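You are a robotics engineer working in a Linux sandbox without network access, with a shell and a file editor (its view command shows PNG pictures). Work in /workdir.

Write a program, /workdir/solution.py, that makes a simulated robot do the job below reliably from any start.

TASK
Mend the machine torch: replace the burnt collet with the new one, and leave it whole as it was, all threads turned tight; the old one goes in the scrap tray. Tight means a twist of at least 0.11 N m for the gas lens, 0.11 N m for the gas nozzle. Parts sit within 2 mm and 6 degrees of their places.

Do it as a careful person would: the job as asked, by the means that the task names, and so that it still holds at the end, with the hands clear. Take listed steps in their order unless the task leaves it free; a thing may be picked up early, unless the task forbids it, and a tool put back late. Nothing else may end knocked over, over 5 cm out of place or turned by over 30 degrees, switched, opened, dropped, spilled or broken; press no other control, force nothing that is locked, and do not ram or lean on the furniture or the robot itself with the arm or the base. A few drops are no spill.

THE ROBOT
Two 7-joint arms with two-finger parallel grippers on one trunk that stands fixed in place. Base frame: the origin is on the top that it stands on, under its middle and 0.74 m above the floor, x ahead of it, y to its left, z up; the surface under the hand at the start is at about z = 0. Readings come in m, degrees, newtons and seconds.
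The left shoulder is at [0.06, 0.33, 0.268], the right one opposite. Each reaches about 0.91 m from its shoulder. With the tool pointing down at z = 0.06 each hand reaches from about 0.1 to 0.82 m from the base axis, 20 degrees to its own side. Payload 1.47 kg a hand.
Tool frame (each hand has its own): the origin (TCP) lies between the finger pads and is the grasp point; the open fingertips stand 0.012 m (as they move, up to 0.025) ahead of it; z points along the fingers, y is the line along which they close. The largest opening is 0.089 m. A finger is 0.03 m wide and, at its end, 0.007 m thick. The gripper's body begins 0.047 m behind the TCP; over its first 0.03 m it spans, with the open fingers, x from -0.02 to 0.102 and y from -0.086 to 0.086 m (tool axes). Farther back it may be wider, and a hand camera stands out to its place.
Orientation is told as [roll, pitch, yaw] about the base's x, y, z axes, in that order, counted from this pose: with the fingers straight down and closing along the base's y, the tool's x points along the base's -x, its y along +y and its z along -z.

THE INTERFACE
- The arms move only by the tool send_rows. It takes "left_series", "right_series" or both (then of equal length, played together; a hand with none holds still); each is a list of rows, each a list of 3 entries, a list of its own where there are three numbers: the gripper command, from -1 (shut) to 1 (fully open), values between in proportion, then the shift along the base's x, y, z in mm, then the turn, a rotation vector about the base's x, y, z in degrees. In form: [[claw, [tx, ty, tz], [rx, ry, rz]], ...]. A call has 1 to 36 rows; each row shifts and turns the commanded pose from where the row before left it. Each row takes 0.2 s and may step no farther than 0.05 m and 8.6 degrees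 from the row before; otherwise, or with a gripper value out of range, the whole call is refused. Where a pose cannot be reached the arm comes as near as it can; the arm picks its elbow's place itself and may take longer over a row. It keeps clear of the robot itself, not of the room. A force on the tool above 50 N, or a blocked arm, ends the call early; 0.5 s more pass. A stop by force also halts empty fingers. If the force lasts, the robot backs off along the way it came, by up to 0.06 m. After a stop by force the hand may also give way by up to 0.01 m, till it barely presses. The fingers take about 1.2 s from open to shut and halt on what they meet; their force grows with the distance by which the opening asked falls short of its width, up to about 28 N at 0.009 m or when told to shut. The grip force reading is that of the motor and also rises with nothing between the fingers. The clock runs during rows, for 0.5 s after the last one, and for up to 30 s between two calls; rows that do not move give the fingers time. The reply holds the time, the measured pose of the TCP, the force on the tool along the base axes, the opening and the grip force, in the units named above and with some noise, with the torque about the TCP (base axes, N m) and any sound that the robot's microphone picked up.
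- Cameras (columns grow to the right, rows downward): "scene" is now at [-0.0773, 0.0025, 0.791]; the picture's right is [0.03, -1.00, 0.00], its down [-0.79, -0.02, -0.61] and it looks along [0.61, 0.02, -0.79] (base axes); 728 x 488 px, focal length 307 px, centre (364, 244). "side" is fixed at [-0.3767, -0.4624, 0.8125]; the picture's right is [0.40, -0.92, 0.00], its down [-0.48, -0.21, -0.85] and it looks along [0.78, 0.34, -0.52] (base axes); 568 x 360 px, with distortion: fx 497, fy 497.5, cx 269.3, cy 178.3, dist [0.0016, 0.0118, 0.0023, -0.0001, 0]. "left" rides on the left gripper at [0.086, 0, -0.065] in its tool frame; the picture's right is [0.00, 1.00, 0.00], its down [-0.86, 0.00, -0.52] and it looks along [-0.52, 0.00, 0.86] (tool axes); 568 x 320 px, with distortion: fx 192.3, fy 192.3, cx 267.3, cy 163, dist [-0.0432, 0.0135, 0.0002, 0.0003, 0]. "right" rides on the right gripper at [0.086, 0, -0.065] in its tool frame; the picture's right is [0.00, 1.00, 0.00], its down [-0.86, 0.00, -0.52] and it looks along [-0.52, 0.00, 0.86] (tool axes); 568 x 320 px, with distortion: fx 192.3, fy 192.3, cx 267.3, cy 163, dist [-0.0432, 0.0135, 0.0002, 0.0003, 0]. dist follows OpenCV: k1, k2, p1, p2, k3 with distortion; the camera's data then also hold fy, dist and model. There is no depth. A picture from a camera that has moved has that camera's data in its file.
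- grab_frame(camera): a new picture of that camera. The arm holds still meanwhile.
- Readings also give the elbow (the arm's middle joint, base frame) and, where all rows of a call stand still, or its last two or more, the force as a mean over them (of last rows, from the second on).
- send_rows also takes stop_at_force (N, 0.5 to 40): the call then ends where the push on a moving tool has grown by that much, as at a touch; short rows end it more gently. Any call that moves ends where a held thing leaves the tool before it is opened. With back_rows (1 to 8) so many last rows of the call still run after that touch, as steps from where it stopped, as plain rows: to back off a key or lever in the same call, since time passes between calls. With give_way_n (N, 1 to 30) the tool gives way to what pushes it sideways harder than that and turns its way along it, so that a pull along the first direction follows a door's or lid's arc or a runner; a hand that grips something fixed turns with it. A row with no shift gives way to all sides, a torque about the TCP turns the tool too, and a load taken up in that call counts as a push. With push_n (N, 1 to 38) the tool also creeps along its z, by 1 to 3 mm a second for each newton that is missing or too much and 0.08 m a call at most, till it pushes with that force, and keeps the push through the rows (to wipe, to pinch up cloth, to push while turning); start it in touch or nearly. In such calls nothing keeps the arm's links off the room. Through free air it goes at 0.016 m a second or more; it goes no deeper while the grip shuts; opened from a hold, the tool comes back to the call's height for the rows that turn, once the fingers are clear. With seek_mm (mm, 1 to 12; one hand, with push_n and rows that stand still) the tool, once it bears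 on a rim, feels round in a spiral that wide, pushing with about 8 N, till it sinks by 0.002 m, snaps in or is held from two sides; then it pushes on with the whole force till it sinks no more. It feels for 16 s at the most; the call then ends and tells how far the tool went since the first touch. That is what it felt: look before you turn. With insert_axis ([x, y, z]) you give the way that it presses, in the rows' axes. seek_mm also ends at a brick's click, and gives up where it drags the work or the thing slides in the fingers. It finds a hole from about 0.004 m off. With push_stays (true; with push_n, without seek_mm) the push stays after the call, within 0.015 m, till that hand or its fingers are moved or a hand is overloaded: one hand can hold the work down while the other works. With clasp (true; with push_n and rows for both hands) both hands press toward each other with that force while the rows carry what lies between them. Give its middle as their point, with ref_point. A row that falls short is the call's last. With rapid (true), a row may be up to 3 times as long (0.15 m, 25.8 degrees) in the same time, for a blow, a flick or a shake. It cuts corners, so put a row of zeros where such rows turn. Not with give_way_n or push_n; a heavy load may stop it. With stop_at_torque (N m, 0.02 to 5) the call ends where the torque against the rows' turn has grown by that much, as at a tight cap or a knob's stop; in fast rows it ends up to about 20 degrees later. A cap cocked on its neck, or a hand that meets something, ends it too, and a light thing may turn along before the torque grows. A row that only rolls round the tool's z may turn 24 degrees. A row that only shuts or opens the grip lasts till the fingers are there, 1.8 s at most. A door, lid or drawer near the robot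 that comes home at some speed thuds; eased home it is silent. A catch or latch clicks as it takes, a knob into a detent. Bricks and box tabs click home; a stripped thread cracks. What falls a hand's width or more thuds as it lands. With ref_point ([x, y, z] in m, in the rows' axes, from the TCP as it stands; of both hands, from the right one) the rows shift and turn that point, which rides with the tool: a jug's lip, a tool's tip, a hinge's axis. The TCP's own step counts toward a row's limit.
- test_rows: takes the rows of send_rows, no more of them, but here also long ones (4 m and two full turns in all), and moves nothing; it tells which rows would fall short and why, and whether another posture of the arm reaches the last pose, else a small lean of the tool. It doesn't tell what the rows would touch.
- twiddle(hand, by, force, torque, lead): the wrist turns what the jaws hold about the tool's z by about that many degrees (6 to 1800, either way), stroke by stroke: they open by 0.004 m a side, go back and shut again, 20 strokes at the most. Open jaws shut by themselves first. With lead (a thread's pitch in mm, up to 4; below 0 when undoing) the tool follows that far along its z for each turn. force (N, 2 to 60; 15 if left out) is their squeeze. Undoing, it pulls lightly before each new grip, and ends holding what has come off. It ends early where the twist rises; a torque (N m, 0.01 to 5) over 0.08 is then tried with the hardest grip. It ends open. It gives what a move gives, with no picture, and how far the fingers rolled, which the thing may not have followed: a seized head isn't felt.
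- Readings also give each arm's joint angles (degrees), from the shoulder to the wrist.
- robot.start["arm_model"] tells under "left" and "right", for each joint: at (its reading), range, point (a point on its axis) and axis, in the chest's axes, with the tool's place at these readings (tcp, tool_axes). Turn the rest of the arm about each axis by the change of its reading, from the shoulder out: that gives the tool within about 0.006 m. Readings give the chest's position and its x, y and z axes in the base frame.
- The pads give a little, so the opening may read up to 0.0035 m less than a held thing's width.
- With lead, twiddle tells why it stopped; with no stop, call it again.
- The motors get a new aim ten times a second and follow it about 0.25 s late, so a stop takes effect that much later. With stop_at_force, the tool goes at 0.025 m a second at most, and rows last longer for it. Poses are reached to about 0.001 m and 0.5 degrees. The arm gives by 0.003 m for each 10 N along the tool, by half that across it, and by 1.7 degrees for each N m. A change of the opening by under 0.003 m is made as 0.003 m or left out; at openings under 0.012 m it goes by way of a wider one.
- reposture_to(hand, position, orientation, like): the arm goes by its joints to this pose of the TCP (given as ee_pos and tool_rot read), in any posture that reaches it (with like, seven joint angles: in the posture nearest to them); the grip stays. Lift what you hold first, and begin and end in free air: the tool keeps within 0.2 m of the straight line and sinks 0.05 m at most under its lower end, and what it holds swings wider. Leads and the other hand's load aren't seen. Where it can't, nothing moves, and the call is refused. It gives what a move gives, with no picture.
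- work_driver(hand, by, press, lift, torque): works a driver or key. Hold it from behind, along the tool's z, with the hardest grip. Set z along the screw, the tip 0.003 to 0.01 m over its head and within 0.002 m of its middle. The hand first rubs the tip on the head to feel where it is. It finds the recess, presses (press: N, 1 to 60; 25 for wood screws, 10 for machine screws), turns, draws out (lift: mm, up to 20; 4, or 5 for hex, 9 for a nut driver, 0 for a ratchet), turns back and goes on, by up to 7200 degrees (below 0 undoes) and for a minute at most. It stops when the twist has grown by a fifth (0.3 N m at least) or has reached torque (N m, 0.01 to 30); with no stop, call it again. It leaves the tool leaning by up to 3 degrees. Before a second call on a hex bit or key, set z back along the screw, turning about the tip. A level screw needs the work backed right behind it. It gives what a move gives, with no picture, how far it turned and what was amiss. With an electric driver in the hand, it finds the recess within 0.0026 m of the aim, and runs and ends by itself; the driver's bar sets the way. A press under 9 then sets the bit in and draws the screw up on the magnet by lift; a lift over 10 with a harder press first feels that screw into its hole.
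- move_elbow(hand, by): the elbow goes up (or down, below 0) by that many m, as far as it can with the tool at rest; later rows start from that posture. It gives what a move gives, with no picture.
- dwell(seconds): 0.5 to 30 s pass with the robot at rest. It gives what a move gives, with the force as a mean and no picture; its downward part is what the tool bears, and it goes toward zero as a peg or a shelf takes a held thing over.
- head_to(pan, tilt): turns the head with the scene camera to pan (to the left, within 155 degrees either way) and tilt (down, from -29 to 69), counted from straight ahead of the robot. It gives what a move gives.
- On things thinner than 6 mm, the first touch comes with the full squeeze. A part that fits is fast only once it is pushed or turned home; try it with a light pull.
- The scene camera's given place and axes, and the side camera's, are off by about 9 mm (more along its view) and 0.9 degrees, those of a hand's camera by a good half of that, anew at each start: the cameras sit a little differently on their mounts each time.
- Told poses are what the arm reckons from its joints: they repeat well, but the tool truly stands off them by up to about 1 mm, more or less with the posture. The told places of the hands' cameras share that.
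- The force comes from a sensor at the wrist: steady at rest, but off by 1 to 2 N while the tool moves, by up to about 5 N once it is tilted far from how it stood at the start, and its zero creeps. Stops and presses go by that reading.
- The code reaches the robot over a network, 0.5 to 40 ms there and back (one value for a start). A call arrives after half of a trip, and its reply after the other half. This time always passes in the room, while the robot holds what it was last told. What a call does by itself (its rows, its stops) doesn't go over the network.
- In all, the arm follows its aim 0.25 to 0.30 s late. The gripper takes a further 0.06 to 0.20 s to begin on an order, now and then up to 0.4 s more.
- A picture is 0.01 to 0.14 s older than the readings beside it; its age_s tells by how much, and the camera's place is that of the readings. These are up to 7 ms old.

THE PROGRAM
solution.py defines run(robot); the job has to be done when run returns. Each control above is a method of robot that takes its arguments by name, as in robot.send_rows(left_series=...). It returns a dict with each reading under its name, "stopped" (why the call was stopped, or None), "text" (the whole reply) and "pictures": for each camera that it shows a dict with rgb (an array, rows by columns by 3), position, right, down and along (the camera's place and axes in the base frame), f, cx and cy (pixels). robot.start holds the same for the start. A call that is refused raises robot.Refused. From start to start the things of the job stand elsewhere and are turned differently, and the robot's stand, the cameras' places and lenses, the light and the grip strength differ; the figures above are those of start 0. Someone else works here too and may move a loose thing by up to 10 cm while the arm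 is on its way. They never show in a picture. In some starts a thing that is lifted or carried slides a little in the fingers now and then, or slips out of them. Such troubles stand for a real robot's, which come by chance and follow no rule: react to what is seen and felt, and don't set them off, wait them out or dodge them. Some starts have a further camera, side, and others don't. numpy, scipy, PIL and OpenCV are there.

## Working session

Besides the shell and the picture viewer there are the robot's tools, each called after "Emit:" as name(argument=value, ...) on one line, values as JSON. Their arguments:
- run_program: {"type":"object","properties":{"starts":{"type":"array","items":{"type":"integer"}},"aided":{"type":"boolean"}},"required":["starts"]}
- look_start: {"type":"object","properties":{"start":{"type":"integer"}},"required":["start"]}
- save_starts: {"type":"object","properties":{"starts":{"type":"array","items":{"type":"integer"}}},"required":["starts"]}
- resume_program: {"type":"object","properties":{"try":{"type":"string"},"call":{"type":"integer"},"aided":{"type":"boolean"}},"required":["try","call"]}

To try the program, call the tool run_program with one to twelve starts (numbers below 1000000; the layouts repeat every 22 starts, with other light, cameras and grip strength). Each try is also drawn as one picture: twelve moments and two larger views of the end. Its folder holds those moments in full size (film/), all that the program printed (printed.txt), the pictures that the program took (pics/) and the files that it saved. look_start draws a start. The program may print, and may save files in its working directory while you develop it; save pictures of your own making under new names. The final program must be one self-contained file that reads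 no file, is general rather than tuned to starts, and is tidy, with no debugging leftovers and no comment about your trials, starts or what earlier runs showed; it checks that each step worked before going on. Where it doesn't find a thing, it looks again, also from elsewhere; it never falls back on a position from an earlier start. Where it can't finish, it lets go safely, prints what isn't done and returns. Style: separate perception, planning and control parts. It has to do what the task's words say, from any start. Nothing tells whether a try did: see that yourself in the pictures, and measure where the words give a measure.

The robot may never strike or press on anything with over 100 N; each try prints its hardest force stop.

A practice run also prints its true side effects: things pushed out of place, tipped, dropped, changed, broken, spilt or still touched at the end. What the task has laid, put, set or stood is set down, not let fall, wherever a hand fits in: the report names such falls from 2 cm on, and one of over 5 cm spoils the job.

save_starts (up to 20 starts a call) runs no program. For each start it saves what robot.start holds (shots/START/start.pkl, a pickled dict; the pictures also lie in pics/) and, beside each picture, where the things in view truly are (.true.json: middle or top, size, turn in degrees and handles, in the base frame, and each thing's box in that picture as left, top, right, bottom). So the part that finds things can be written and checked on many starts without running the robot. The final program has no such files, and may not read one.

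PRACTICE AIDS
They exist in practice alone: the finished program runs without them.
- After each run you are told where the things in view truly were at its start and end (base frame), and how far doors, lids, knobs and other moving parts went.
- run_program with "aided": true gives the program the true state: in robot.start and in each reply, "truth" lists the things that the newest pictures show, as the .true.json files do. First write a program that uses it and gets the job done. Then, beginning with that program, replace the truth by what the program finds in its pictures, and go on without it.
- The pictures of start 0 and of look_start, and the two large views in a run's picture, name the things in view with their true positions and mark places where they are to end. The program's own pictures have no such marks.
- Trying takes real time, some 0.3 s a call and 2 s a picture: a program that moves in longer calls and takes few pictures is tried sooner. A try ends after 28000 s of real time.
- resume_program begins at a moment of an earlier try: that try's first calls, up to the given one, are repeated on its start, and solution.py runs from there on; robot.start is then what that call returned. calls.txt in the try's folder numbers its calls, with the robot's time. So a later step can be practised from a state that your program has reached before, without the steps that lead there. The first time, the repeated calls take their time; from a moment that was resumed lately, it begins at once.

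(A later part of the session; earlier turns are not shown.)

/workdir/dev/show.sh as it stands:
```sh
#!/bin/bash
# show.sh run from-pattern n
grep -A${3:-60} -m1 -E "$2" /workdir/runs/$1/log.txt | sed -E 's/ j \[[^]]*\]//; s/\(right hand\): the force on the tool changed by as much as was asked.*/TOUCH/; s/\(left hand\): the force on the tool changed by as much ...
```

Emit:
run_program(starts=[700,702,705,706,710,711,712,713,730,731,732,733], aided=true)

```text
start 700: the program ran to its end; ended at 1504 s after 721 calls; force stops 0; side effects: none; picture: runs/034_start700/film.png
truly, at the start (base frame, m): insulator ring middle [0.6, -0.025, 0.088], turned 0.0 degrees; new collet middle [0.542, -0.162, 0.016], turned 90.0 degrees; wire guide middle [0.634, -0.025, 0.12], turned 0.0 degrees; gas nozzle middle [0.6, -0.025, 0.118], turned 0.0 degrees; scrap top [0.39, 0.1, 0.004], turned 0.0 degrees; slotted block middle [0.4, -0.175, 0.014], turned 9.0 degrees; spares holder middle [0.41, -0.02, 0.015], turned 0.0 degrees; scrap tray middle [0.39, 0.1, 0.013], turned 0.0 degrees
truly, at the end (base frame, m): insulator ring middle [0.6, -0.025, 0.088], turned 0.0 degrees; new collet middle [0.6, -0.025, 0.102], turned 96.0 degrees; wire guide middle [0.634, -0.025, 0.12], turned 0.0 degrees; gas nozzle middle [0.6, -0.025, 0.118], turned -147.0 degrees; scrap top [0.39, 0.1, 0.004], turned 0.0 degrees
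plan [2, 6, 8]
DROP gas lens [0.5904 0.027  0.1697]
Trying again, since the gas lens has left the fingers.
Trying again, since the fingers have missed the gas lens.
Trying again, since the fingers have missed the gas lens.
SHOVE gas lens [0.603  0.0446 0.011 ]
Trying again, since the gas lens had to be pushed into the open.
DROP electrode [ 0.5892 -0.0777  0.1355]
Trying again, since the electrode has left the fingers.
DROP gas nozzle [0.6115 0.0171 0.1643]
Trying again, since the gas nozzle has left the fingers.

start 702: the program ran to its end; ended at 1832 s after 910 calls; force stops 2, the hardest at 50 N; side effects: wj nozzle was dropped, not set down; wj guide was dropped, not set down; picture: runs/034_start702/film.png
truly, at the start (base frame, m): insulator ring middle [0.65, -0.025, 0.088], turned 0.0 degrees; new collet middle [0.564, 0.025, 0.016], turned -105.0 degrees; wire guide middle [0.684, -0.025, 0.12], turned 0.0 degrees; gas nozzle middle [0.65, -0.025, 0.118], turned 0.0 degrees; scrap top [0.44, 0.1, 0.004], turned 0.0 degrees; scrap tray middle [0.44, 0.1, 0.013], turned 0.0 degrees; slotted block middle [0.45, -0.175, 0.014], turned 9.0 degrees; spares holder middle [0.46, -0.02, 0.015], turned 0.0 degrees
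truly, at the end (base frame, m): new collet middle [0.65, -0.025, 0.102], turned -12.0 degrees; wire guide middle [0.683, -0.025, 0.12], turned 0.0 degrees; gas nozzle middle [0.65, -0.025, 0.118], turned 90.0 degrees; scrap top [0.44, 0.1, 0.004], turned 0.0 degrees
Trying again, since the wire guide has stuck.
Trying again, since the wire guide has stuck.
plan [0, 8, 9]
DROP wire guide [ 0.5977 -0.0073  0.1647]
Trying again, since the wire guide has left the fingers.
Trying again, since the fingers have missed the new collet.
DROP gas nozzle [0.6442 0.0142 0.1645]
Trying again, since the gas nozzle has left the fingers.
SHOVE gas nozzle [0.6064 0.1437 0.018 ]
Trying again, since the gas nozzle had to be pushed into the open.
SHOVE gas nozzle [0.6243 0.1367 0.018 ]
Trying again, since the gas nozzle had to be pushed into the open.
DROP wire guide [ 0.6623 -0.0188  0.1649]
Trying again, since the wire guide has left the fingers.
SHOVE wire guide [0.7339 0.1803 0.0131]
Trying again, since the wire guide had to be pushed into the open.

start 705: the program ran to its end; ended at 522 s after 257 calls; force stops 0; side effects: none; picture: runs/034_start705/film.png
truly, at the start (base frame, m): insulator ring middle [0.65, -0.075, 0.088], turned 0.0 degrees; new collet middle [0.554, 0.008, 0.016], turned -46.0 degrees; wire guide middle [0.684, -0.075, 0.12], turned 0.0 degrees; gas nozzle middle [0.65, -0.075, 0.118], turned 0.0 degrees; scrap top [0.44, 0.05, 0.004], turned 0.0 degrees; slotted block middle [0.45, -0.225, 0.014], turned 9.0 degrees; spares holder middle [0.46, -0.07, 0.015], turned 0.0 degrees; scrap tray middle [0.44, 0.05, 0.013], turned 0.0 degrees
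truly, at the end (base frame, m): new collet middle [0.554, 0.008, 0.016], turned -46.0 degrees; wire guide middle [0.882, 0.062, 0.012], turned -124.0 degrees; gas nozzle middle [0.65, -0.075, 0.118], turned 0.0 degrees; scrap top [0.44, 0.05, 0.004], turned 0.0 degrees
plan [0, 1, 3]
DROP wire guide [ 0.6821 -0.0623  0.1656]
Trying again, since the wire guide has left the fingers.
Stopped, since the wire guide is nowhere to be seen.
Not done: take the wire guide off.
Not done: unscrew the gas nozzle.
Not done: unscrew the gas lens.
Not done: pull the electrode out.
Not done: put the burnt collet in the scrap tray.
Not done: fit the new collet.
Not done: fit the electrode.
Not done: screw the gas lens on.
Not done: screw the gas nozzle on.
Not done: fit the wire guide.

start 706: the program ran to its end; ended at 1364 s after 667 calls; force stops 0; side effects: none; picture: runs/034_start706/film.png
truly, at the start (base frame, m): insulator ring middle [0.225, -0.1, 0.088], turned -90.0 degrees; new collet middle [0.165, 0.004, 0.016], turned -131.0 degrees; pointed tungsten electrode middle [0.225, -0.1, 0.118], turned -90.0 degrees; wire guide middle [0.225, -0.134, 0.12], turned -90.0 degrees; gas lens middle [0.225, -0.1, 0.112], turned -90.0 degrees; gas nozzle middle [0.225, -0.1, 0.118], turned -90.0 degrees; scrap top [0.35, 0.11, 0.004], turned -90.0 degrees; scrap tray middle [0.35, 0.11, 0.013], turned -90.0 degrees; leaflet middle [0.542, -0.099, 0.133], turned -84.0 degrees; spares holder middle [0.23, 0.09, 0.015], turned -90.0 degrees
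truly, at the end (base frame, m): insulator ring middle [0.225, -0.1, 0.088], turned -90.0 degrees; new collet middle [0.225, -0.1, 0.102], turned -66.0 degrees; wire guide middle [0.225, -0.133, 0.12], turned -90.0 degrees; gas nozzle middle [0.225, -0.1, 0.118], turned -90.0 degrees; burnt collet middle [0.351, 0.111, 0.02], turned 13.0 degrees; scrap top [0.35, 0.11, 0.004], turned -90.0 degrees
plan [2, 3, 6]
DROP gas lens [ 0.2888 -0.0785  0.1695]
Trying again, since the gas lens has left the fingers.
DROP electrode [ 0.1797 -0.0819  0.1361]
Trying again, since the electrode has left the fingers.
Trying again, since the fingers have missed the electrode.
Trying again, since the fingers have missed the electrode.
Trying again, since the fingers have missed the electrode.
SHOVE electrode [ 0.1748 -0.0843  0.0293]
Trying again, since the electrode had to be pushed into the open.
DROP electrode [ 0.253  -0.0623  0.1353]
Trying again, since the electrode has left the fingers.
Trying again, since the electrode has not gone home.

start 710: the program ran to its end; ended at 729 s after 368 calls; force stops 0; side effects: wj lens on the floor; picture: runs/034_start710/film.png
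truly, at the start (base frame, m): insulator ring middle [0.65, -0.025, 0.088], turned 0.0 degrees; new collet middle [0.603, 0.129, 0.016], turned 155.0 degrees; wire guide middle [0.684, -0.025, 0.12], turned 0.0 degrees; gas nozzle middle [0.65, -0.025, 0.118], turned 0.0 degrees; scrap top [0.477, 0.068, 0.004], turned -178.0 degrees; slotted block middle [0.45, -0.175, 0.014], turned 9.0 degrees; scrap tray middle [0.477, 0.068, 0.013], turned -178.0 degrees; spares holder middle [0.46, -0.02, 0.015], turned 0.0 degrees
truly, at the end (base frame, m): insulator ring middle [0.65, -0.025, 0.088], turned 0.0 degrees; new collet middle [0.603, 0.129, 0.016], turned 155.0 degrees; wire guide middle [0.637, -0.186, 0.035], turned 0.0 degrees; gas nozzle middle [0.25, -0.026, 0.027], turned 51.0 degrees; scrap top [0.477, 0.068, 0.004], turned -178.0 degrees
plan [2, 5, 7]
DROP gas lens [ 0.6673 -0.0657  0.1699]
Trying again, since the gas lens has left the fingers.
Stopped, since the gas lens is nowhere to be seen.
Not done: unscrew the gas lens.
Not done: pull the electrode out.
Not done: put the burnt collet in the scrap tray.
Not done: fit the new collet.
Not done: fit the electrode.
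Not done: screw the gas lens on.
Not done: screw the gas nozzle on.
Not done: fit the wire guide.

start 711: the program ran to its end; ended at 2134 s after 1014 calls; force stops 0; side effects: none; picture: runs/034_start711/film.png
truly, at the start (base frame, m): insulator ring middle [0.6, -0.075, 0.088], turned 0.0 degrees; new collet middle [0.324, -0.145, 0.016], turned -155.0 degrees; wire guide middle [0.634, -0.075, 0.12], turned 0.0 degrees; gas nozzle middle [0.6, -0.075, 0.118], turned 0.0 degrees; scrap top [0.39, 0.05, 0.004], turned 0.0 degrees; slotted block middle [0.4, -0.225, 0.014], turned 9.0 degrees; spares holder middle [0.41, -0.07, 0.015], turned 0.0 degrees; scrap tray middle [0.39, 0.05, 0.013], turned 0.0 degrees
truly, at the end (base frame, m): insulator ring middle [0.6, -0.075, 0.088], turned -3.0 degrees; new collet middle [0.581, -0.104, 0.017], turned -115.0 degrees; pointed tungsten electrode middle [0.46, -0.071, 0.04], turned -150.0 degrees; wire guide middle [0.588, -0.235, 0.035], turned 0.0 degrees; gas lens middle [0.2, 0.066, 0.013], turned 51.0 degrees; gas nozzle middle [0.199, -0.074, 0.027], turned 50.0 degrees; burnt collet middle [0.39, 0.05, 0.02], turned 60.0 degrees; scrap top [0.39, 0.05, 0.004], turned 0.0 degrees
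plan [3, 5, 7]
DROP electrode [ 0.6098 -0.0192  0.136 ]
Trying again, since the electrode has left the fingers.
Trying again, since the electrode is not where it was.
Trying again, since the electrode has not gone home.
DROP new collet [ 0.5579 -0.0825  0.1525]
Trying again, since the new collet has left the fingers.
Trying again, since the fingers have missed the new collet.
Trying again, since the fingers have missed the new collet.
SHOVE new collet [ 0.5648 -0.0625  0.0181]
Trying again, since the new collet had to be pushed into the open.
SHOVE new collet [ 0.5649 -0.0777  0.0181]
Trying again, since the new collet had to be pushed into the open.
SHOVE new collet [ 0.5653 -0.0779  0.0181]
Trying again, since the new collet had to be pushed into the open.
Trying again, since the fingers have missed the new collet.
Stopped, since the new collet is nowhere to be seen.
Not done: fit the new collet.
Not done: fit the electrode.
Not done: screw the gas lens on.
Not done: screw the gas nozzle on.
Not done: fit the wire guide.

start 712: the program ran to its end; ended at 603 s after 296 calls; force stops 0; side effects: none; picture: runs/034_start712/film.png
truly, at the start (base frame, m): insulator ring middle [0.65, -0.025, 0.088], turned 0.0 degrees; new collet middle [0.53, -0.085, 0.016], turned -106.0 degrees; wire guide middle [0.684, -0.025, 0.12], turned 0.0 degrees; gas nozzle middle [0.65, -0.025, 0.118], turned 0.0 degrees; scrap top [0.44, 0.1, 0.004], turned 0.0 degrees; slotted block middle [0.45, -0.175, 0.014], turned 9.0 degrees; spares holder middle [0.46, -0.02, 0.015], turned 0.0 degrees; scrap tray middle [0.44, 0.1, 0.013], turned 0.0 degrees
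truly, at the end (base frame, m): insulator ring middle [0.65, -0.025, 0.088], turned 0.0 degrees; new collet middle [0.53, -0.085, 0.016], turned -106.0 degrees; wire guide middle [0.844, 0.103, 0.026], turned 17.0 degrees; gas nozzle middle [0.65, -0.025, 0.118], turned 0.0 degrees; scrap top [0.44, 0.1, 0.004], turned 0.0 degrees
plan [0, 1, 5]
DROP wire guide [ 0.661  -0.0205  0.1647]
Trying again, since the wire guide has left the fingers.
Stopped, since the wire guide is nowhere to be seen.
Not done: take the wire guide off.
Not done: unscrew the gas nozzle.
Not done: unscrew the gas lens.
Not done: pull the electrode out.
Not done: put the burnt collet in the scrap tray.
Not done: fit the new collet.
Not done: fit the electrode.
Not done: screw the gas lens on.
Not done: screw the gas nozzle on.
Not done: fit the wire guide.

start 713: the program ran to its end; ended at 1590 s after 945 calls; force stops 0; side effects: none; picture: runs/034_start713/film.png
truly, at the start (base frame, m): insulator ring middle [0.407, -0.371, 0.088], turned -45.0 degrees; new collet middle [0.396, -0.262, 0.016], turned 32.0 degrees; wire guide middle [0.43, -0.395, 0.12], turned -45.0 degrees; gas lens middle [0.407, -0.371, 0.112], turned -45.0 degrees; gas nozzle middle [0.407, -0.371, 0.118], turned -45.0 degrees; scrap top [0.346, -0.134, 0.004], turned -45.0 degrees; leaflet middle [0.684, -0.272, 0.133], turned -53.0 degrees; spares holder middle [0.276, -0.233, 0.015], turned -45.0 degrees; scrap tray middle [0.346, -0.134, 0.013], turned -45.0 degrees; slotted block middle [0.159, -0.336, 0.014], turned -36.0 degrees
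truly, at the end (base frame, m): insulator ring middle [0.407, -0.371, 0.088], turned -45.0 degrees; new collet middle [0.407, -0.372, 0.102], turned 19.0 degrees; wire guide middle [0.296, -0.49, 0.035], turned -29.0 degrees; gas lens middle [0.409, -0.627, 0.011], turned 1.0 degrees; gas nozzle middle [0.546, -0.515, 0.027], turned -36.0 degrees; burnt collet middle [0.348, -0.134, 0.009], turned 46.0 degrees; scrap top [0.347, -0.134, 0.004], turned -45.0 degrees
plan [3, 4, 7]
DROP electrode [ 0.3521 -0.3953  0.1357]
Trying again, since the electrode has left the fingers.
Trying again, since the electrode has left the fingers.
Trying again, since the fingers have missed the electrode.
DROP burnt collet [ 0.4318 -0.3356  0.1532]
Trying again, since the burnt collet has left the fingers.
SHOVE burnt collet [ 0.4564 -0.4416  0.0061]
Trying again, since the burnt collet had to be pushed into the open.
DROP gas lens [ 0.4256 -0.3046  0.1688]
Trying again, since the gas lens has left the fingers.
Trying again, since the gas lens has left the fingers.
Trying again, since the arm has no way to its goal.
Trying again, since the arm has no way to its goal.
Trying again, since the arm has no way to its goal.
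SHOVE gas lens [ 0.4173 -0.6978  0.011 ]
Trying again, since the gas lens had to be pushed into the open.
Trying again, since the arm has no way to its goal.
Trying again, since the arm has no way to its goal.
Trying again, since the arm has no way to its goal.
SHOVE gas lens [ 0.4153 -0.6967  0.011 ]
Trying again, since the gas lens had to be pushed into the open.
Stopped, since the gas lens could not be moved.
Not done: screw the gas lens on.
Not done: screw the gas nozzle on.
Not done: fit the wire guide.

start 730: the program ran to its end; ended at 1883 s after 794 calls; force stops 0; side effects: wj collet old was dropped, not set down; picture: runs/034_start730/film.png
truly, at the start (base frame, m): insulator ring middle [0.65, -0.075, 0.088], turned 0.0 degrees; new collet middle [0.614, 0.036, 0.016], turned -58.0 degrees; wire guide middle [0.684, -0.075, 0.12], turned 0.0 degrees; gas nozzle middle [0.65, -0.075, 0.118], turned 0.0 degrees; scrap top [0.44, 0.05, 0.004], turned 0.0 degrees; scrap tray middle [0.44, 0.05, 0.013], turned 0.0 degrees; slotted block middle [0.45, -0.225, 0.014], turned 9.0 degrees; spares holder middle [0.46, -0.07, 0.015], turned 0.0 degrees
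truly, at the end (base frame, m): insulator ring middle [0.65, -0.075, 0.088], turned 0.0 degrees; new collet middle [0.65, -0.075, 0.102], turned -35.0 degrees; wire guide middle [0.636, -0.235, 0.035], turned 0.0 degrees; gas lens middle [0.252, 0.068, 0.013], turned 52.0 degrees; gas nozzle middle [0.25, -0.072, 0.027], turned 51.0 degrees; burnt collet middle [0.673, -0.019, 0.005], turned -125.0 degrees; scrap top [0.44, 0.05, 0.004], turned 0.0 degrees
plan [3, 4, 5]
DROP electrode [ 0.6233 -0.1174  0.1356]
Trying again, since the electrode has left the fingers.
DROP burnt collet [ 0.6641 -0.0397  0.1532]
Trying again, since the burnt collet has left the fingers.
SHOVE burnt collet [ 0.6693 -0.0448  0.0181]
Going on without the burnt collet, since no hand can take the burnt collet where it has to go.
DROP electrode [ 0.6794 -0.0494  0.1349]
Trying again, since the electrode has left the fingers.
SHOVE electrode [ 0.6645 -0.045   0.014 ]
Trying again, since the electrode had to be pushed into the open.
Stopped, since the electrode is nowhere to be seen.
Not done: put the burnt collet in the scrap tray.
Not done: fit the electrode.
Not done: screw the gas lens on.
Not done: screw the gas nozzle on.
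Not done: fit the wire guide.

start 731: the program ran to its end; ended at 900 s after 469 calls; force stops 0; side effects: none; picture: runs/034_start731/film.png
truly, at the start (base frame, m): insulator ring middle [0.225, -0.1, 0.088], turned -90.0 degrees; new collet middle [0.104, -0.02, 0.016], turned -130.0 degrees; pointed tungsten electrode middle [0.225, -0.1, 0.118], turned -90.0 degrees; wire guide middle [0.225, -0.134, 0.12], turned -90.0 degrees; gas lens middle [0.225, -0.1, 0.112], turned -90.0 degrees; gas nozzle middle [0.225, -0.1, 0.118], turned -90.0 degrees; scrap top [0.35, 0.11, 0.004], turned -90.0 degrees; leaflet middle [0.538, -0.236, 0.133], turned -93.0 degrees; spares holder middle [0.23, 0.09, 0.015], turned -90.0 degrees; scrap tray middle [0.35, 0.11, 0.013], turned -90.0 degrees; slotted block middle [0.075, 0.1, 0.014], turned -81.0 degrees
truly, at the end (base frame, m): new collet middle [0.225, -0.1, 0.102], turned 175.0 degrees; wire guide middle [0.225, -0.134, 0.12], turned -89.0 degrees; gas nozzle middle [0.225, -0.1, 0.118], turned 161.0 degrees; burnt collet middle [0.35, 0.11, 0.02], turned -151.0 degrees; scrap top [0.35, 0.11, 0.004], turned -90.0 degrees
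plan [1, 6, 8]
DROP gas nozzle [ 0.2624 -0.0798  0.1643]
Trying again, since the gas nozzle has left the fingers.
DROP electrode [ 0.2156 -0.0461  0.1354]
Trying again, since the electrode has left the fingers.
DROP gas nozzle [ 0.1562 -0.1138  0.1648]
Trying again, since the gas nozzle has left the fingers.

start 732: the program ran to its end; ended at 907 s after 433 calls; force stops 0; side effects: wj lens on the floor; picture: runs/034_start732/film.png
truly, at the start (base frame, m): insulator ring middle [0.65, -0.025, 0.088], turned 0.0 degrees; new collet middle [0.603, 0.129, 0.016], turned 155.0 degrees; wire guide middle [0.684, -0.025, 0.12], turned 0.0 degrees; gas nozzle middle [0.65, -0.025, 0.118], turned 0.0 degrees; scrap top [0.477, 0.068, 0.004], turned -178.0 degrees; slotted block middle [0.45, -0.175, 0.014], turned 9.0 degrees; spares holder middle [0.46, -0.02, 0.015], turned 0.0 degrees; scrap tray middle [0.477, 0.068, 0.013], turned -178.0 degrees
truly, at the end (base frame, m): new collet middle [0.554, 0.121, 0.005], turned -146.0 degrees; wire guide middle [0.653, -0.196, 0.035], turned 89.0 degrees; gas lens middle [0.585, -0.911, -0.729], turned -8.0 degrees; gas nozzle middle [0.27, 0.135, 0.027], turned 52.0 degrees; scrap top [0.477, 0.068, 0.004], turned -178.0 degrees
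plan [0, 2, 7]
DROP wire guide [0.6418 0.0181 0.1647]
Trying again, since the wire guide has left the fingers.
DROP gas lens [ 0.664  -0.0227  0.1694]
Trying again, since the gas lens has left the fingers.
Stopped, since the gas lens is nowhere to be seen.
Not done: unscrew the gas lens.
Not done: pull the electrode out.
Not done: put the burnt collet in the scrap tray.
Not done: fit the new collet.
Not done: fit the electrode.
Not done: screw the gas lens on.
Not done: screw the gas nozzle on.
Not done: fit the wire guide.

start 733: the program ran to its end; ended at 1231 s after 608 calls; force stops 0; side effects: wj guide was dropped, not set down; wj nozzle was dropped, not set down; picture: runs/034_start733/film.png
truly, at the start (base frame, m): insulator ring middle [0.6, -0.075, 0.088], turned 0.0 degrees; new collet middle [0.324, -0.145, 0.016], turned -155.0 degrees; wire guide middle [0.634, -0.075, 0.12], turned 0.0 degrees; gas nozzle middle [0.6, -0.075, 0.118], turned 0.0 degrees; scrap top [0.39, 0.05, 0.004], turned 0.0 degrees; scrap tray middle [0.39, 0.05, 0.013], turned 0.0 degrees; slotted block middle [0.4, -0.225, 0.014], turned 9.0 degrees; spares holder middle [0.41, -0.07, 0.015], turned 0.0 degrees
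truly, at the end (base frame, m): new collet middle [0.6, -0.075, 0.102], turned 142.0 degrees; wire guide middle [0.634, -0.075, 0.12], turned 1.0 degrees; gas nozzle middle [0.6, -0.075, 0.118], turned 126.0 degrees; burnt collet middle [0.39, 0.05, 0.02], turned 58.0 degrees; scrap top [0.39, 0.05, 0.004], turned 0.0 degrees
plan [1, 8, 9]
DROP gas nozzle [ 0.5805 -0.0311  0.1649]
Trying again, since the gas nozzle has left the fingers.
DROP gas nozzle [ 0.5665 -0.0318  0.1642]
Trying again, since the gas nozzle has left the fingers.
Trying again, since a finger has met something by the gas nozzle.
Trying again, since a finger has met something by the gas nozzle.
DROP wire guide [ 0.6319 -0.1002  0.1657]
Trying again, since the wire guide has left the fingers.
Trying again, since the wire guide has left the fingers.
```

```bash
cd /workdir; diff <(cut -c1-150 /tmp/t3_new.txt | sed -E 's/ [0-9.]+s$//') <(cut -c1-150 /tmp/t3_new2.txt | sed -E 's/ [0-9.]+s$//') | head -30; grep -c "NOT FOUND" /tmp/t3_new.txt /tmp/t3_new2.txt; grep -n -E "Trying|Done" runs/034_start702/log.txt | head; dev/show.sh 034_start702 "approach" 45 230
```

```text
1,2c1,2
< 520/44 burnt collet z 0.102 far 0.00 wide rank 19 vote 0.17 others [0.6, 0.5, 0.43, 0.43] sock [0.88] widesock [0.69] err [-0.6 -0.3 -0.5] tilt 0/0 lo
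< 520/51 burnt collet z 0.005 far 0.07 wide rank 0 vote 0.92 others [0.46, 0.33, 0.32, 0.3] sock [] widesock [] err [0.3 0.1 0.8] tilt 84/85 low 0.0 18.
---
> 520/44 burnt collet z 0.102 far 0.00 wide rank 14 vote 0.17 others [0.6, 0.5, 0.43, 0.43] sock [0.88] widesock [0.69] err [-0.6 -0.3 -0.5] tilt 0/0 lo
> 520/51 burnt collet z 0.005 far 0.07 wide rank 0 vote 0.92 others [0.46, 0.33, 0.32, 0.3] sock [] widesock [] err [0.3 0.1 0.8] tilt 84/85 low 0.0 20.
4,6c4,6
< 521/49 burnt collet z 0.009 far 0.02 wide rank 0 vote 0.52 others [0.45, 0.41, 0.39, 0.19] sock [] widesock [] err [ 1.8 -1.   0.8] tilt 84/85 low 4.0
< 522/51 burnt collet z 0.02 far 0.00 wide rank 1 vote 0.48 others [0.5, 0.42, 0.3, 0.23] sock [] widesock [] err [ 1.3 -1.7 -1.8] tilt 9/0 low 2.4 11.1
< 524/44 burnt collet z 0.009 far 0.01 wide rank 0 vote 0.55 others [0.33, 0.29, 0.28, 0.26] sock [] widesock [] NOT FOUND
---
> 521/49 burnt collet z 0.009 far 0.02 wide rank 0 vote 0.52 others [0.45, 0.41, 0.32, 0.19] sock [] widesock [] err [ 1.8 -1.   0.8] tilt 84/85 low 4.0
> 522/51 burnt collet z 0.02 far 0.00 wide rank 1 vote 0.48 others [0.5, 0.42, 0.3, 0.22] sock [] widesock [] err [ 1.3 -1.7 -1.8] tilt 9/0 low 2.4 12.5
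> 524/44 burnt collet z 0.009 far 0.01 wide rank 0 vote 0.55 others [0.33, 0.28, 0.26, 0.24] sock [] widesock [] NOT FOUND
8,14c8,14
< 526/44 burnt collet z 0.016 far 0.04 wide rank 0 vote 0.66 others [0.21, 0.2, 0.2, 0.19] sock [0.08] widesock [] err [ 0.1 -0.4 -0.5] tilt 0/0 low 0.0
< 527/51 burnt collet z 0.02 far 0.00 wide rank 0 vote 0.6 others [0.32, 0.29, 0.27, 0.22] sock [] widesock [] err [ 0.7  0.1 -0.5] tilt 0/0 low 4.0 9.4
< 528/44 burnt collet z 0.02 far 0.04 wide rank 0 vote 0.72 others [0.32, 0.28, 0.25, 0.25] sock [] widesock [] err [ 0.5 -0.5 -0.5] tilt 0/0 low 4.0 11
< 529/37 burnt collet z 0.102 far 0.05 wide rank None vote None others [0.35, 0.32, 0.31, 0.31] sock [0.87] widesock [0.66] err [ 0.2 -0.3 -0.5] tilt 0/
< 529/44 burnt collet z 0.02 far 0.01 wide rank 0 vote 0.55 others [0.25, 0.24, 0.22, 0.21] sock [] widesock [] err [ 0.3 -0.1 -0.5] tilt 0/0 low 4.0 10
< 530/44 burnt collet z 0.102 far 0.05 wide rank None vote None others [0.57, 0.57, 0.31, 0.29] sock [0.87] widesock [0.68] err [ 0.2 -0.6 -0.5] tilt 0/
< 530/51 burnt collet z 0.02 far 0.01 wide rank 0 vote 0.58 others [0.37, 0.35, 0.31, 0.27] sock [] widesock [] err [ 0.9 -0.2 -0.5] tilt 0/0 low 4.0 10
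---
> 526/44 burnt collet z 0.016 far 0.04 wide rank 0 vote 0.66 others [0.21, 0.2, 0.19, 0.17] sock [0.08] widesock [] err [ 0.1 -0.4 -0.5] tilt 0/0 low 0.
> 527/51 burnt collet z 0.02 far 0.00 wide rank 0 vote 0.6 others [0.3, 0.29, 0.27, 0.22] sock [] widesock [] err [ 0.7  0.1 -0.5] tilt 0/0 low 4.0 11.7
> 528/44 burnt collet z 0.02 far 0.04 wide rank 0 vote 0.72 others [0.32, 0.28, 0.25, 0.25] sock [] widesock [] err [ 0.5 -0.5 -0.5] tilt 0/0 low 4.0 14
> 529/37 burnt collet z 0.102 far 0.05 wide rank None vote None others [0.35, 0.31, 0.31, 0.29] sock [0.87] widesock [0.66] err [ 0.2 -0.3 -0.5] tilt 0/
> 529/44 burnt collet z 0.02 far 0.01 wide rank 0 vote 0.55 others [0.24, 0.22, 0.18, 0.18] sock [] widesock [] err [ 0.3 -0.1 -0.5] tilt 0/0 low 4.0 16
> 530/44 burnt collet z 0.102 far 0.05 wide rank None vote None others [0.57, 0.57, 0.31, 0.27] sock [0.87] widesock [0.68] err [ 0.2 -0.6 -0.5] tilt 0/
> 530/51 burnt collet z 0.02 far 0.01 wide rank 0 vote 0.58 others [0.28, 0.27, 0.24, 0.24] sock [] widesock [] err [ 0.9 -0.2 -0.5] tilt 0/0 low 4.0 20
/tmp/t3_new.txt:1
/tmp/t3_new2.txt:1
33:Trying again, since the wire guide has stuck.
61:Trying again, since the wire guide has stuck.
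108:Trying again, since the wire guide has left the fingers.
188:Done: take the wire guide off.
247:Done: unscrew the gas nozzle.
297:Done: unscrew the gas lens.
332:Done: pull the electrode out.
362:Done: put the burnt collet in the scrap tray.
380:Trying again, since the fingers have missed the new collet.
483:Done: fit the new collet.
      r pick/approach/open 1 t 58.4 p [0.6676, -0.0488, 0.2301] e [-0.1 -0.4  0.1] r [0.2, 0.1, -50.1] F [0.0, 0.2, 0.2] Tz 0.0 w 0.056 
      r travel/go/follow 24 t 63.8 p [0.6933, -0.027, 0.1932] e [-0.6 -0.2  0. ] r [0.0, 10.0, 175.3] F [0.0, 0.0, 0.1] Tz 0.01 w 0.056 
   v008 right approach
   * refine True torch at [ 0.6502 -0.0199  0.    ] yaw -4.8 lean 0.0 ERR [0.2 5.1] cpu 0.2
      r move/go/follow 2 t 65.0 p [0.6927, -0.0238, 0.1889] e [-0.1 -0.3 -0.3] r [0.0, 10.0, 175.3] F [0.1, -0.1, 0.2] Tz 0.01 w 0.056 
      r pick/feel/follow 15 t 68.6 p [0.6925, -0.0238, 0.1202] e [-0.3 -0.3  0.2] r [0.0, 10.0, 175.3] F [-0.1, 0.1, 0.1] Tz 0.01 w 0.056 
      r transfer/pick/shut_on 1 t 70.0 p [0.6924, -0.0243, 0.1204] e [-0.4 -0.8  0.4] r [0.2, 9.9, 175.7] F [-1.6, -2.3, 1.2] Tz 0.2 w 0.0367 
      r pick/feel/follow 6 t 71.1 p [0.6927, -0.0242, 0.1212] e [-0.1 -0.7  0. ] r [0.3, 9.9, 175.8] F [-2.0, -2.6, 1.9] Tz 0.21 w 0.0367 stopped in row 3 TOUCH
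Trying again, since the wire guide has stuck.
      r transfer/free_hand/open 1 t 72.2 p [0.6927, -0.0236, 0.1202] e [-0.1 -0.1 -1. ] r [-0.2, 9.9, 175.2] F [0.2, 0.0, 0.1] Tz 0.0 w 0.0488 
      r free_hand/feel/follow 11 t 75.0 p [0.6929, -0.0238, 0.1703] e [ 0.1 -0.3 -0.9] r [-0.2, 9.9, 175.2] F [0.1, 0.1, 0.0] Tz 0.01 w 0.0488 
      r travel/go/follow 15 t 78.6 p [0.6958, -0.1201, 0.2295] e [-0.1 -0.1 -0.5] r [-0.1, 0.0, 110.7] F [0.2, 0.1, 0.1] Tz 0.01 w 0.0488 
   v009 right look_at
      r travel/go/follow 17 t 82.6 p [0.662, -0.0411, 0.2287] e [ 0.1 -0.4 -1.3] r [-0.1, 0.2, -154.5] F [-0.1, -0.1, 0.0] Tz 0.0 w 0.0488 
   v010 right look_at
      r travel/go/follow 17 t 86.6 p [0.6209, 0.0351, 0.229] e [-0.4 -0.3 -1. ] r [0.1, 0.2, -59.3] F [0.1, 0.0, 0.1] Tz 0.0 w 0.0488 
   v011 right look_at
   * KNOCK leaflet at [0.759  0.2943 0.    ] yaw 10.6 lean 0.0 ERR [ 8.   3.3 -0.5] tyaw 10.0 ttilt 0 -> leaflet at [0.7839 0.2983 0.    ] yaw 5.1 lean 0.0 ERR [32.9  7.3 -0.5] tyaw 10.0 ttilt 0
   follow_knocks cpu 4.5
      r travel/go/follow 29 t 97.7 p [0.6761, -0.0538, 0.2135] e [-0.4  0.1 -0.9] r [-0.1, -0.1, 110.7] F [0.0, 0.0, 0.1] Tz 0.0 w 0.0488 
   v012 right look_at
      r travel/go/follow 17 t 101.7 p [0.669, -0.0372, 0.2139] e [-0.3  0.1 -0.5] r [-0.1, 0.0, -154.5] F [0.1, -0.1, 0.0] Tz 0.01 w 0.0488 
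   v013 right look_at
      r travel/go/follow 17 t 105.7 p [0.6606, -0.0212, 0.2137] e [-0.2 -0.  -0.7] r [0.0, 0.1, -59.4] F [0.0, 0.0, 0.1] Tz 0.01 w 0.0488 
   v014 right look_at
   * KNOCK leaflet at [0.7839 0.2983 0.    ] yaw 5.1 lean 0.0 ERR [32.9  7.3 -0.5] tyaw 10.0 ttilt 0 -> leaflet at [0.7783 0.2943 0.    ] yaw 4.9 lean 0.0 ERR [27.3  3.3 -0.5] tyaw 10.0 ttilt 0
   follow_knocks cpu 3.5
   * find_part True wire guide at [ 0.697  -0.0238  0.085 ] yaw -4.8 lean 0.0 ERR [ 0.5  1.2 -0.1] tyaw -2.0 ttilt 0 cpu 0.2
      r pick/approach/open 1 t 110.8 p [0.6606, -0.0212, 0.2137] e [-0.2 -0.  -0.7] r [0.0, 0.1, -59.4] F [0.0, -0.1, 0.2] Tz 0.01 w 0.056 
      r travel/go/follow 27 t 116.8 p [0.6885, -0.023, 0.1934] e [-0.2  0.1 -0.9] r [0.1, 19.9, 175.1] F [0.1, 0.1, 0.2] Tz 0.01 w 0.056 
   v015 right approach
   * refine True torch at [ 0.6498 -0.0193  0.    ] yaw -4.2 lean 0.0 ERR [-0.2  5.7] cpu 0.3
      r move/go/follow 2 t 118.1 p [0.6881, -0.0219, 0.1894] e [-0.2  0.3 -0.9] r [0.1, 19.9, 175.6] F [0.1, 0.0, 0.1] Tz 0.01 w 0.056 
      r pick/feel/follow 16 t 121.9 p [0.6875, -0.0218, 0.1186] e [-0.8  0.4 -1.2] r [0.1, 19.9, 175.6] F [0.1, 0.2, 0.1] Tz 0.0 w 0.056 
      r transfer/pick/shut_on 1 t 123.2 p [0.6879, -0.024, 0.1188] e [-0.4 -1.8 -1. ] r [0.4, 19.8, 176.0] F [-1.8, -3.2, 1.3] Tz 0.19 w 0.0367 
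      r pick/feel/follow 6 t 124.3 p [0.6879, -0.0241, 0.1205] e [-0.4 -1.9  0. ] r [0.2, 19.8, 176.1] F [-2.8, -2.9, 2.4] Tz 0.13 w 0.0367 stopped in row 3 TOUCH
Trying again, since the wire guide has stuck.
      r transfer/free_hand/open 1 t 125.9 p [0.6879, -0.0241, 0.1205] e [-0.4 -1.9  0. ] r [0.1, 19.9, 176.1] F [0.2, 0.1, 0.1] Tz 0.01 w 0.0488 
      r free_hand/feel/follow 12 t 128.9 p [0.6879, -0.0221, 0.1687] e [-0.4  0.1 -1.8] r [0.2, 19.8, 175.7] F [0.1, 0.1, 0.1] Tz 0.01 w 0.0488 
      r travel/go/follow 21 t 133.7 p [0.6952, -0.1192, 0.228] e [-0.4 -0.3 -2. ] r [0.1, 0.0, 110.8] F [0.1, 0.1, 0.1] Tz 0.0 w 0.0488 
      r travel/go/follow 2 t 134.6 p [0.6962, -0.1182, 0.2299] e [ 0.6  0.7 -0.1] r [0.1, 0.0, 110.8] F [0.0, 0.1, 0.0] Tz 0.01 w 0.0488 
   v016 right look_at
      r travel/go/follow 17 t 138.6 p [0.6625, -0.0393, 0.2306] e [1.  0.4 0.6] r [0.0, 0.0, -154.3] F [0.1, 0.2, 0.1] Tz 0.0 w 0.0488 
   v017 right look_at
      r travel/go/follow 17 t 142.6 p [0.6215, 0.0367, 0.2305] e [0.7 0.4 0.5] r [0.0, -0.1, -59.4] F [0.0, 0.1, 0.0] Tz 0.01 w 0.0488 
   v018 right look_at
```

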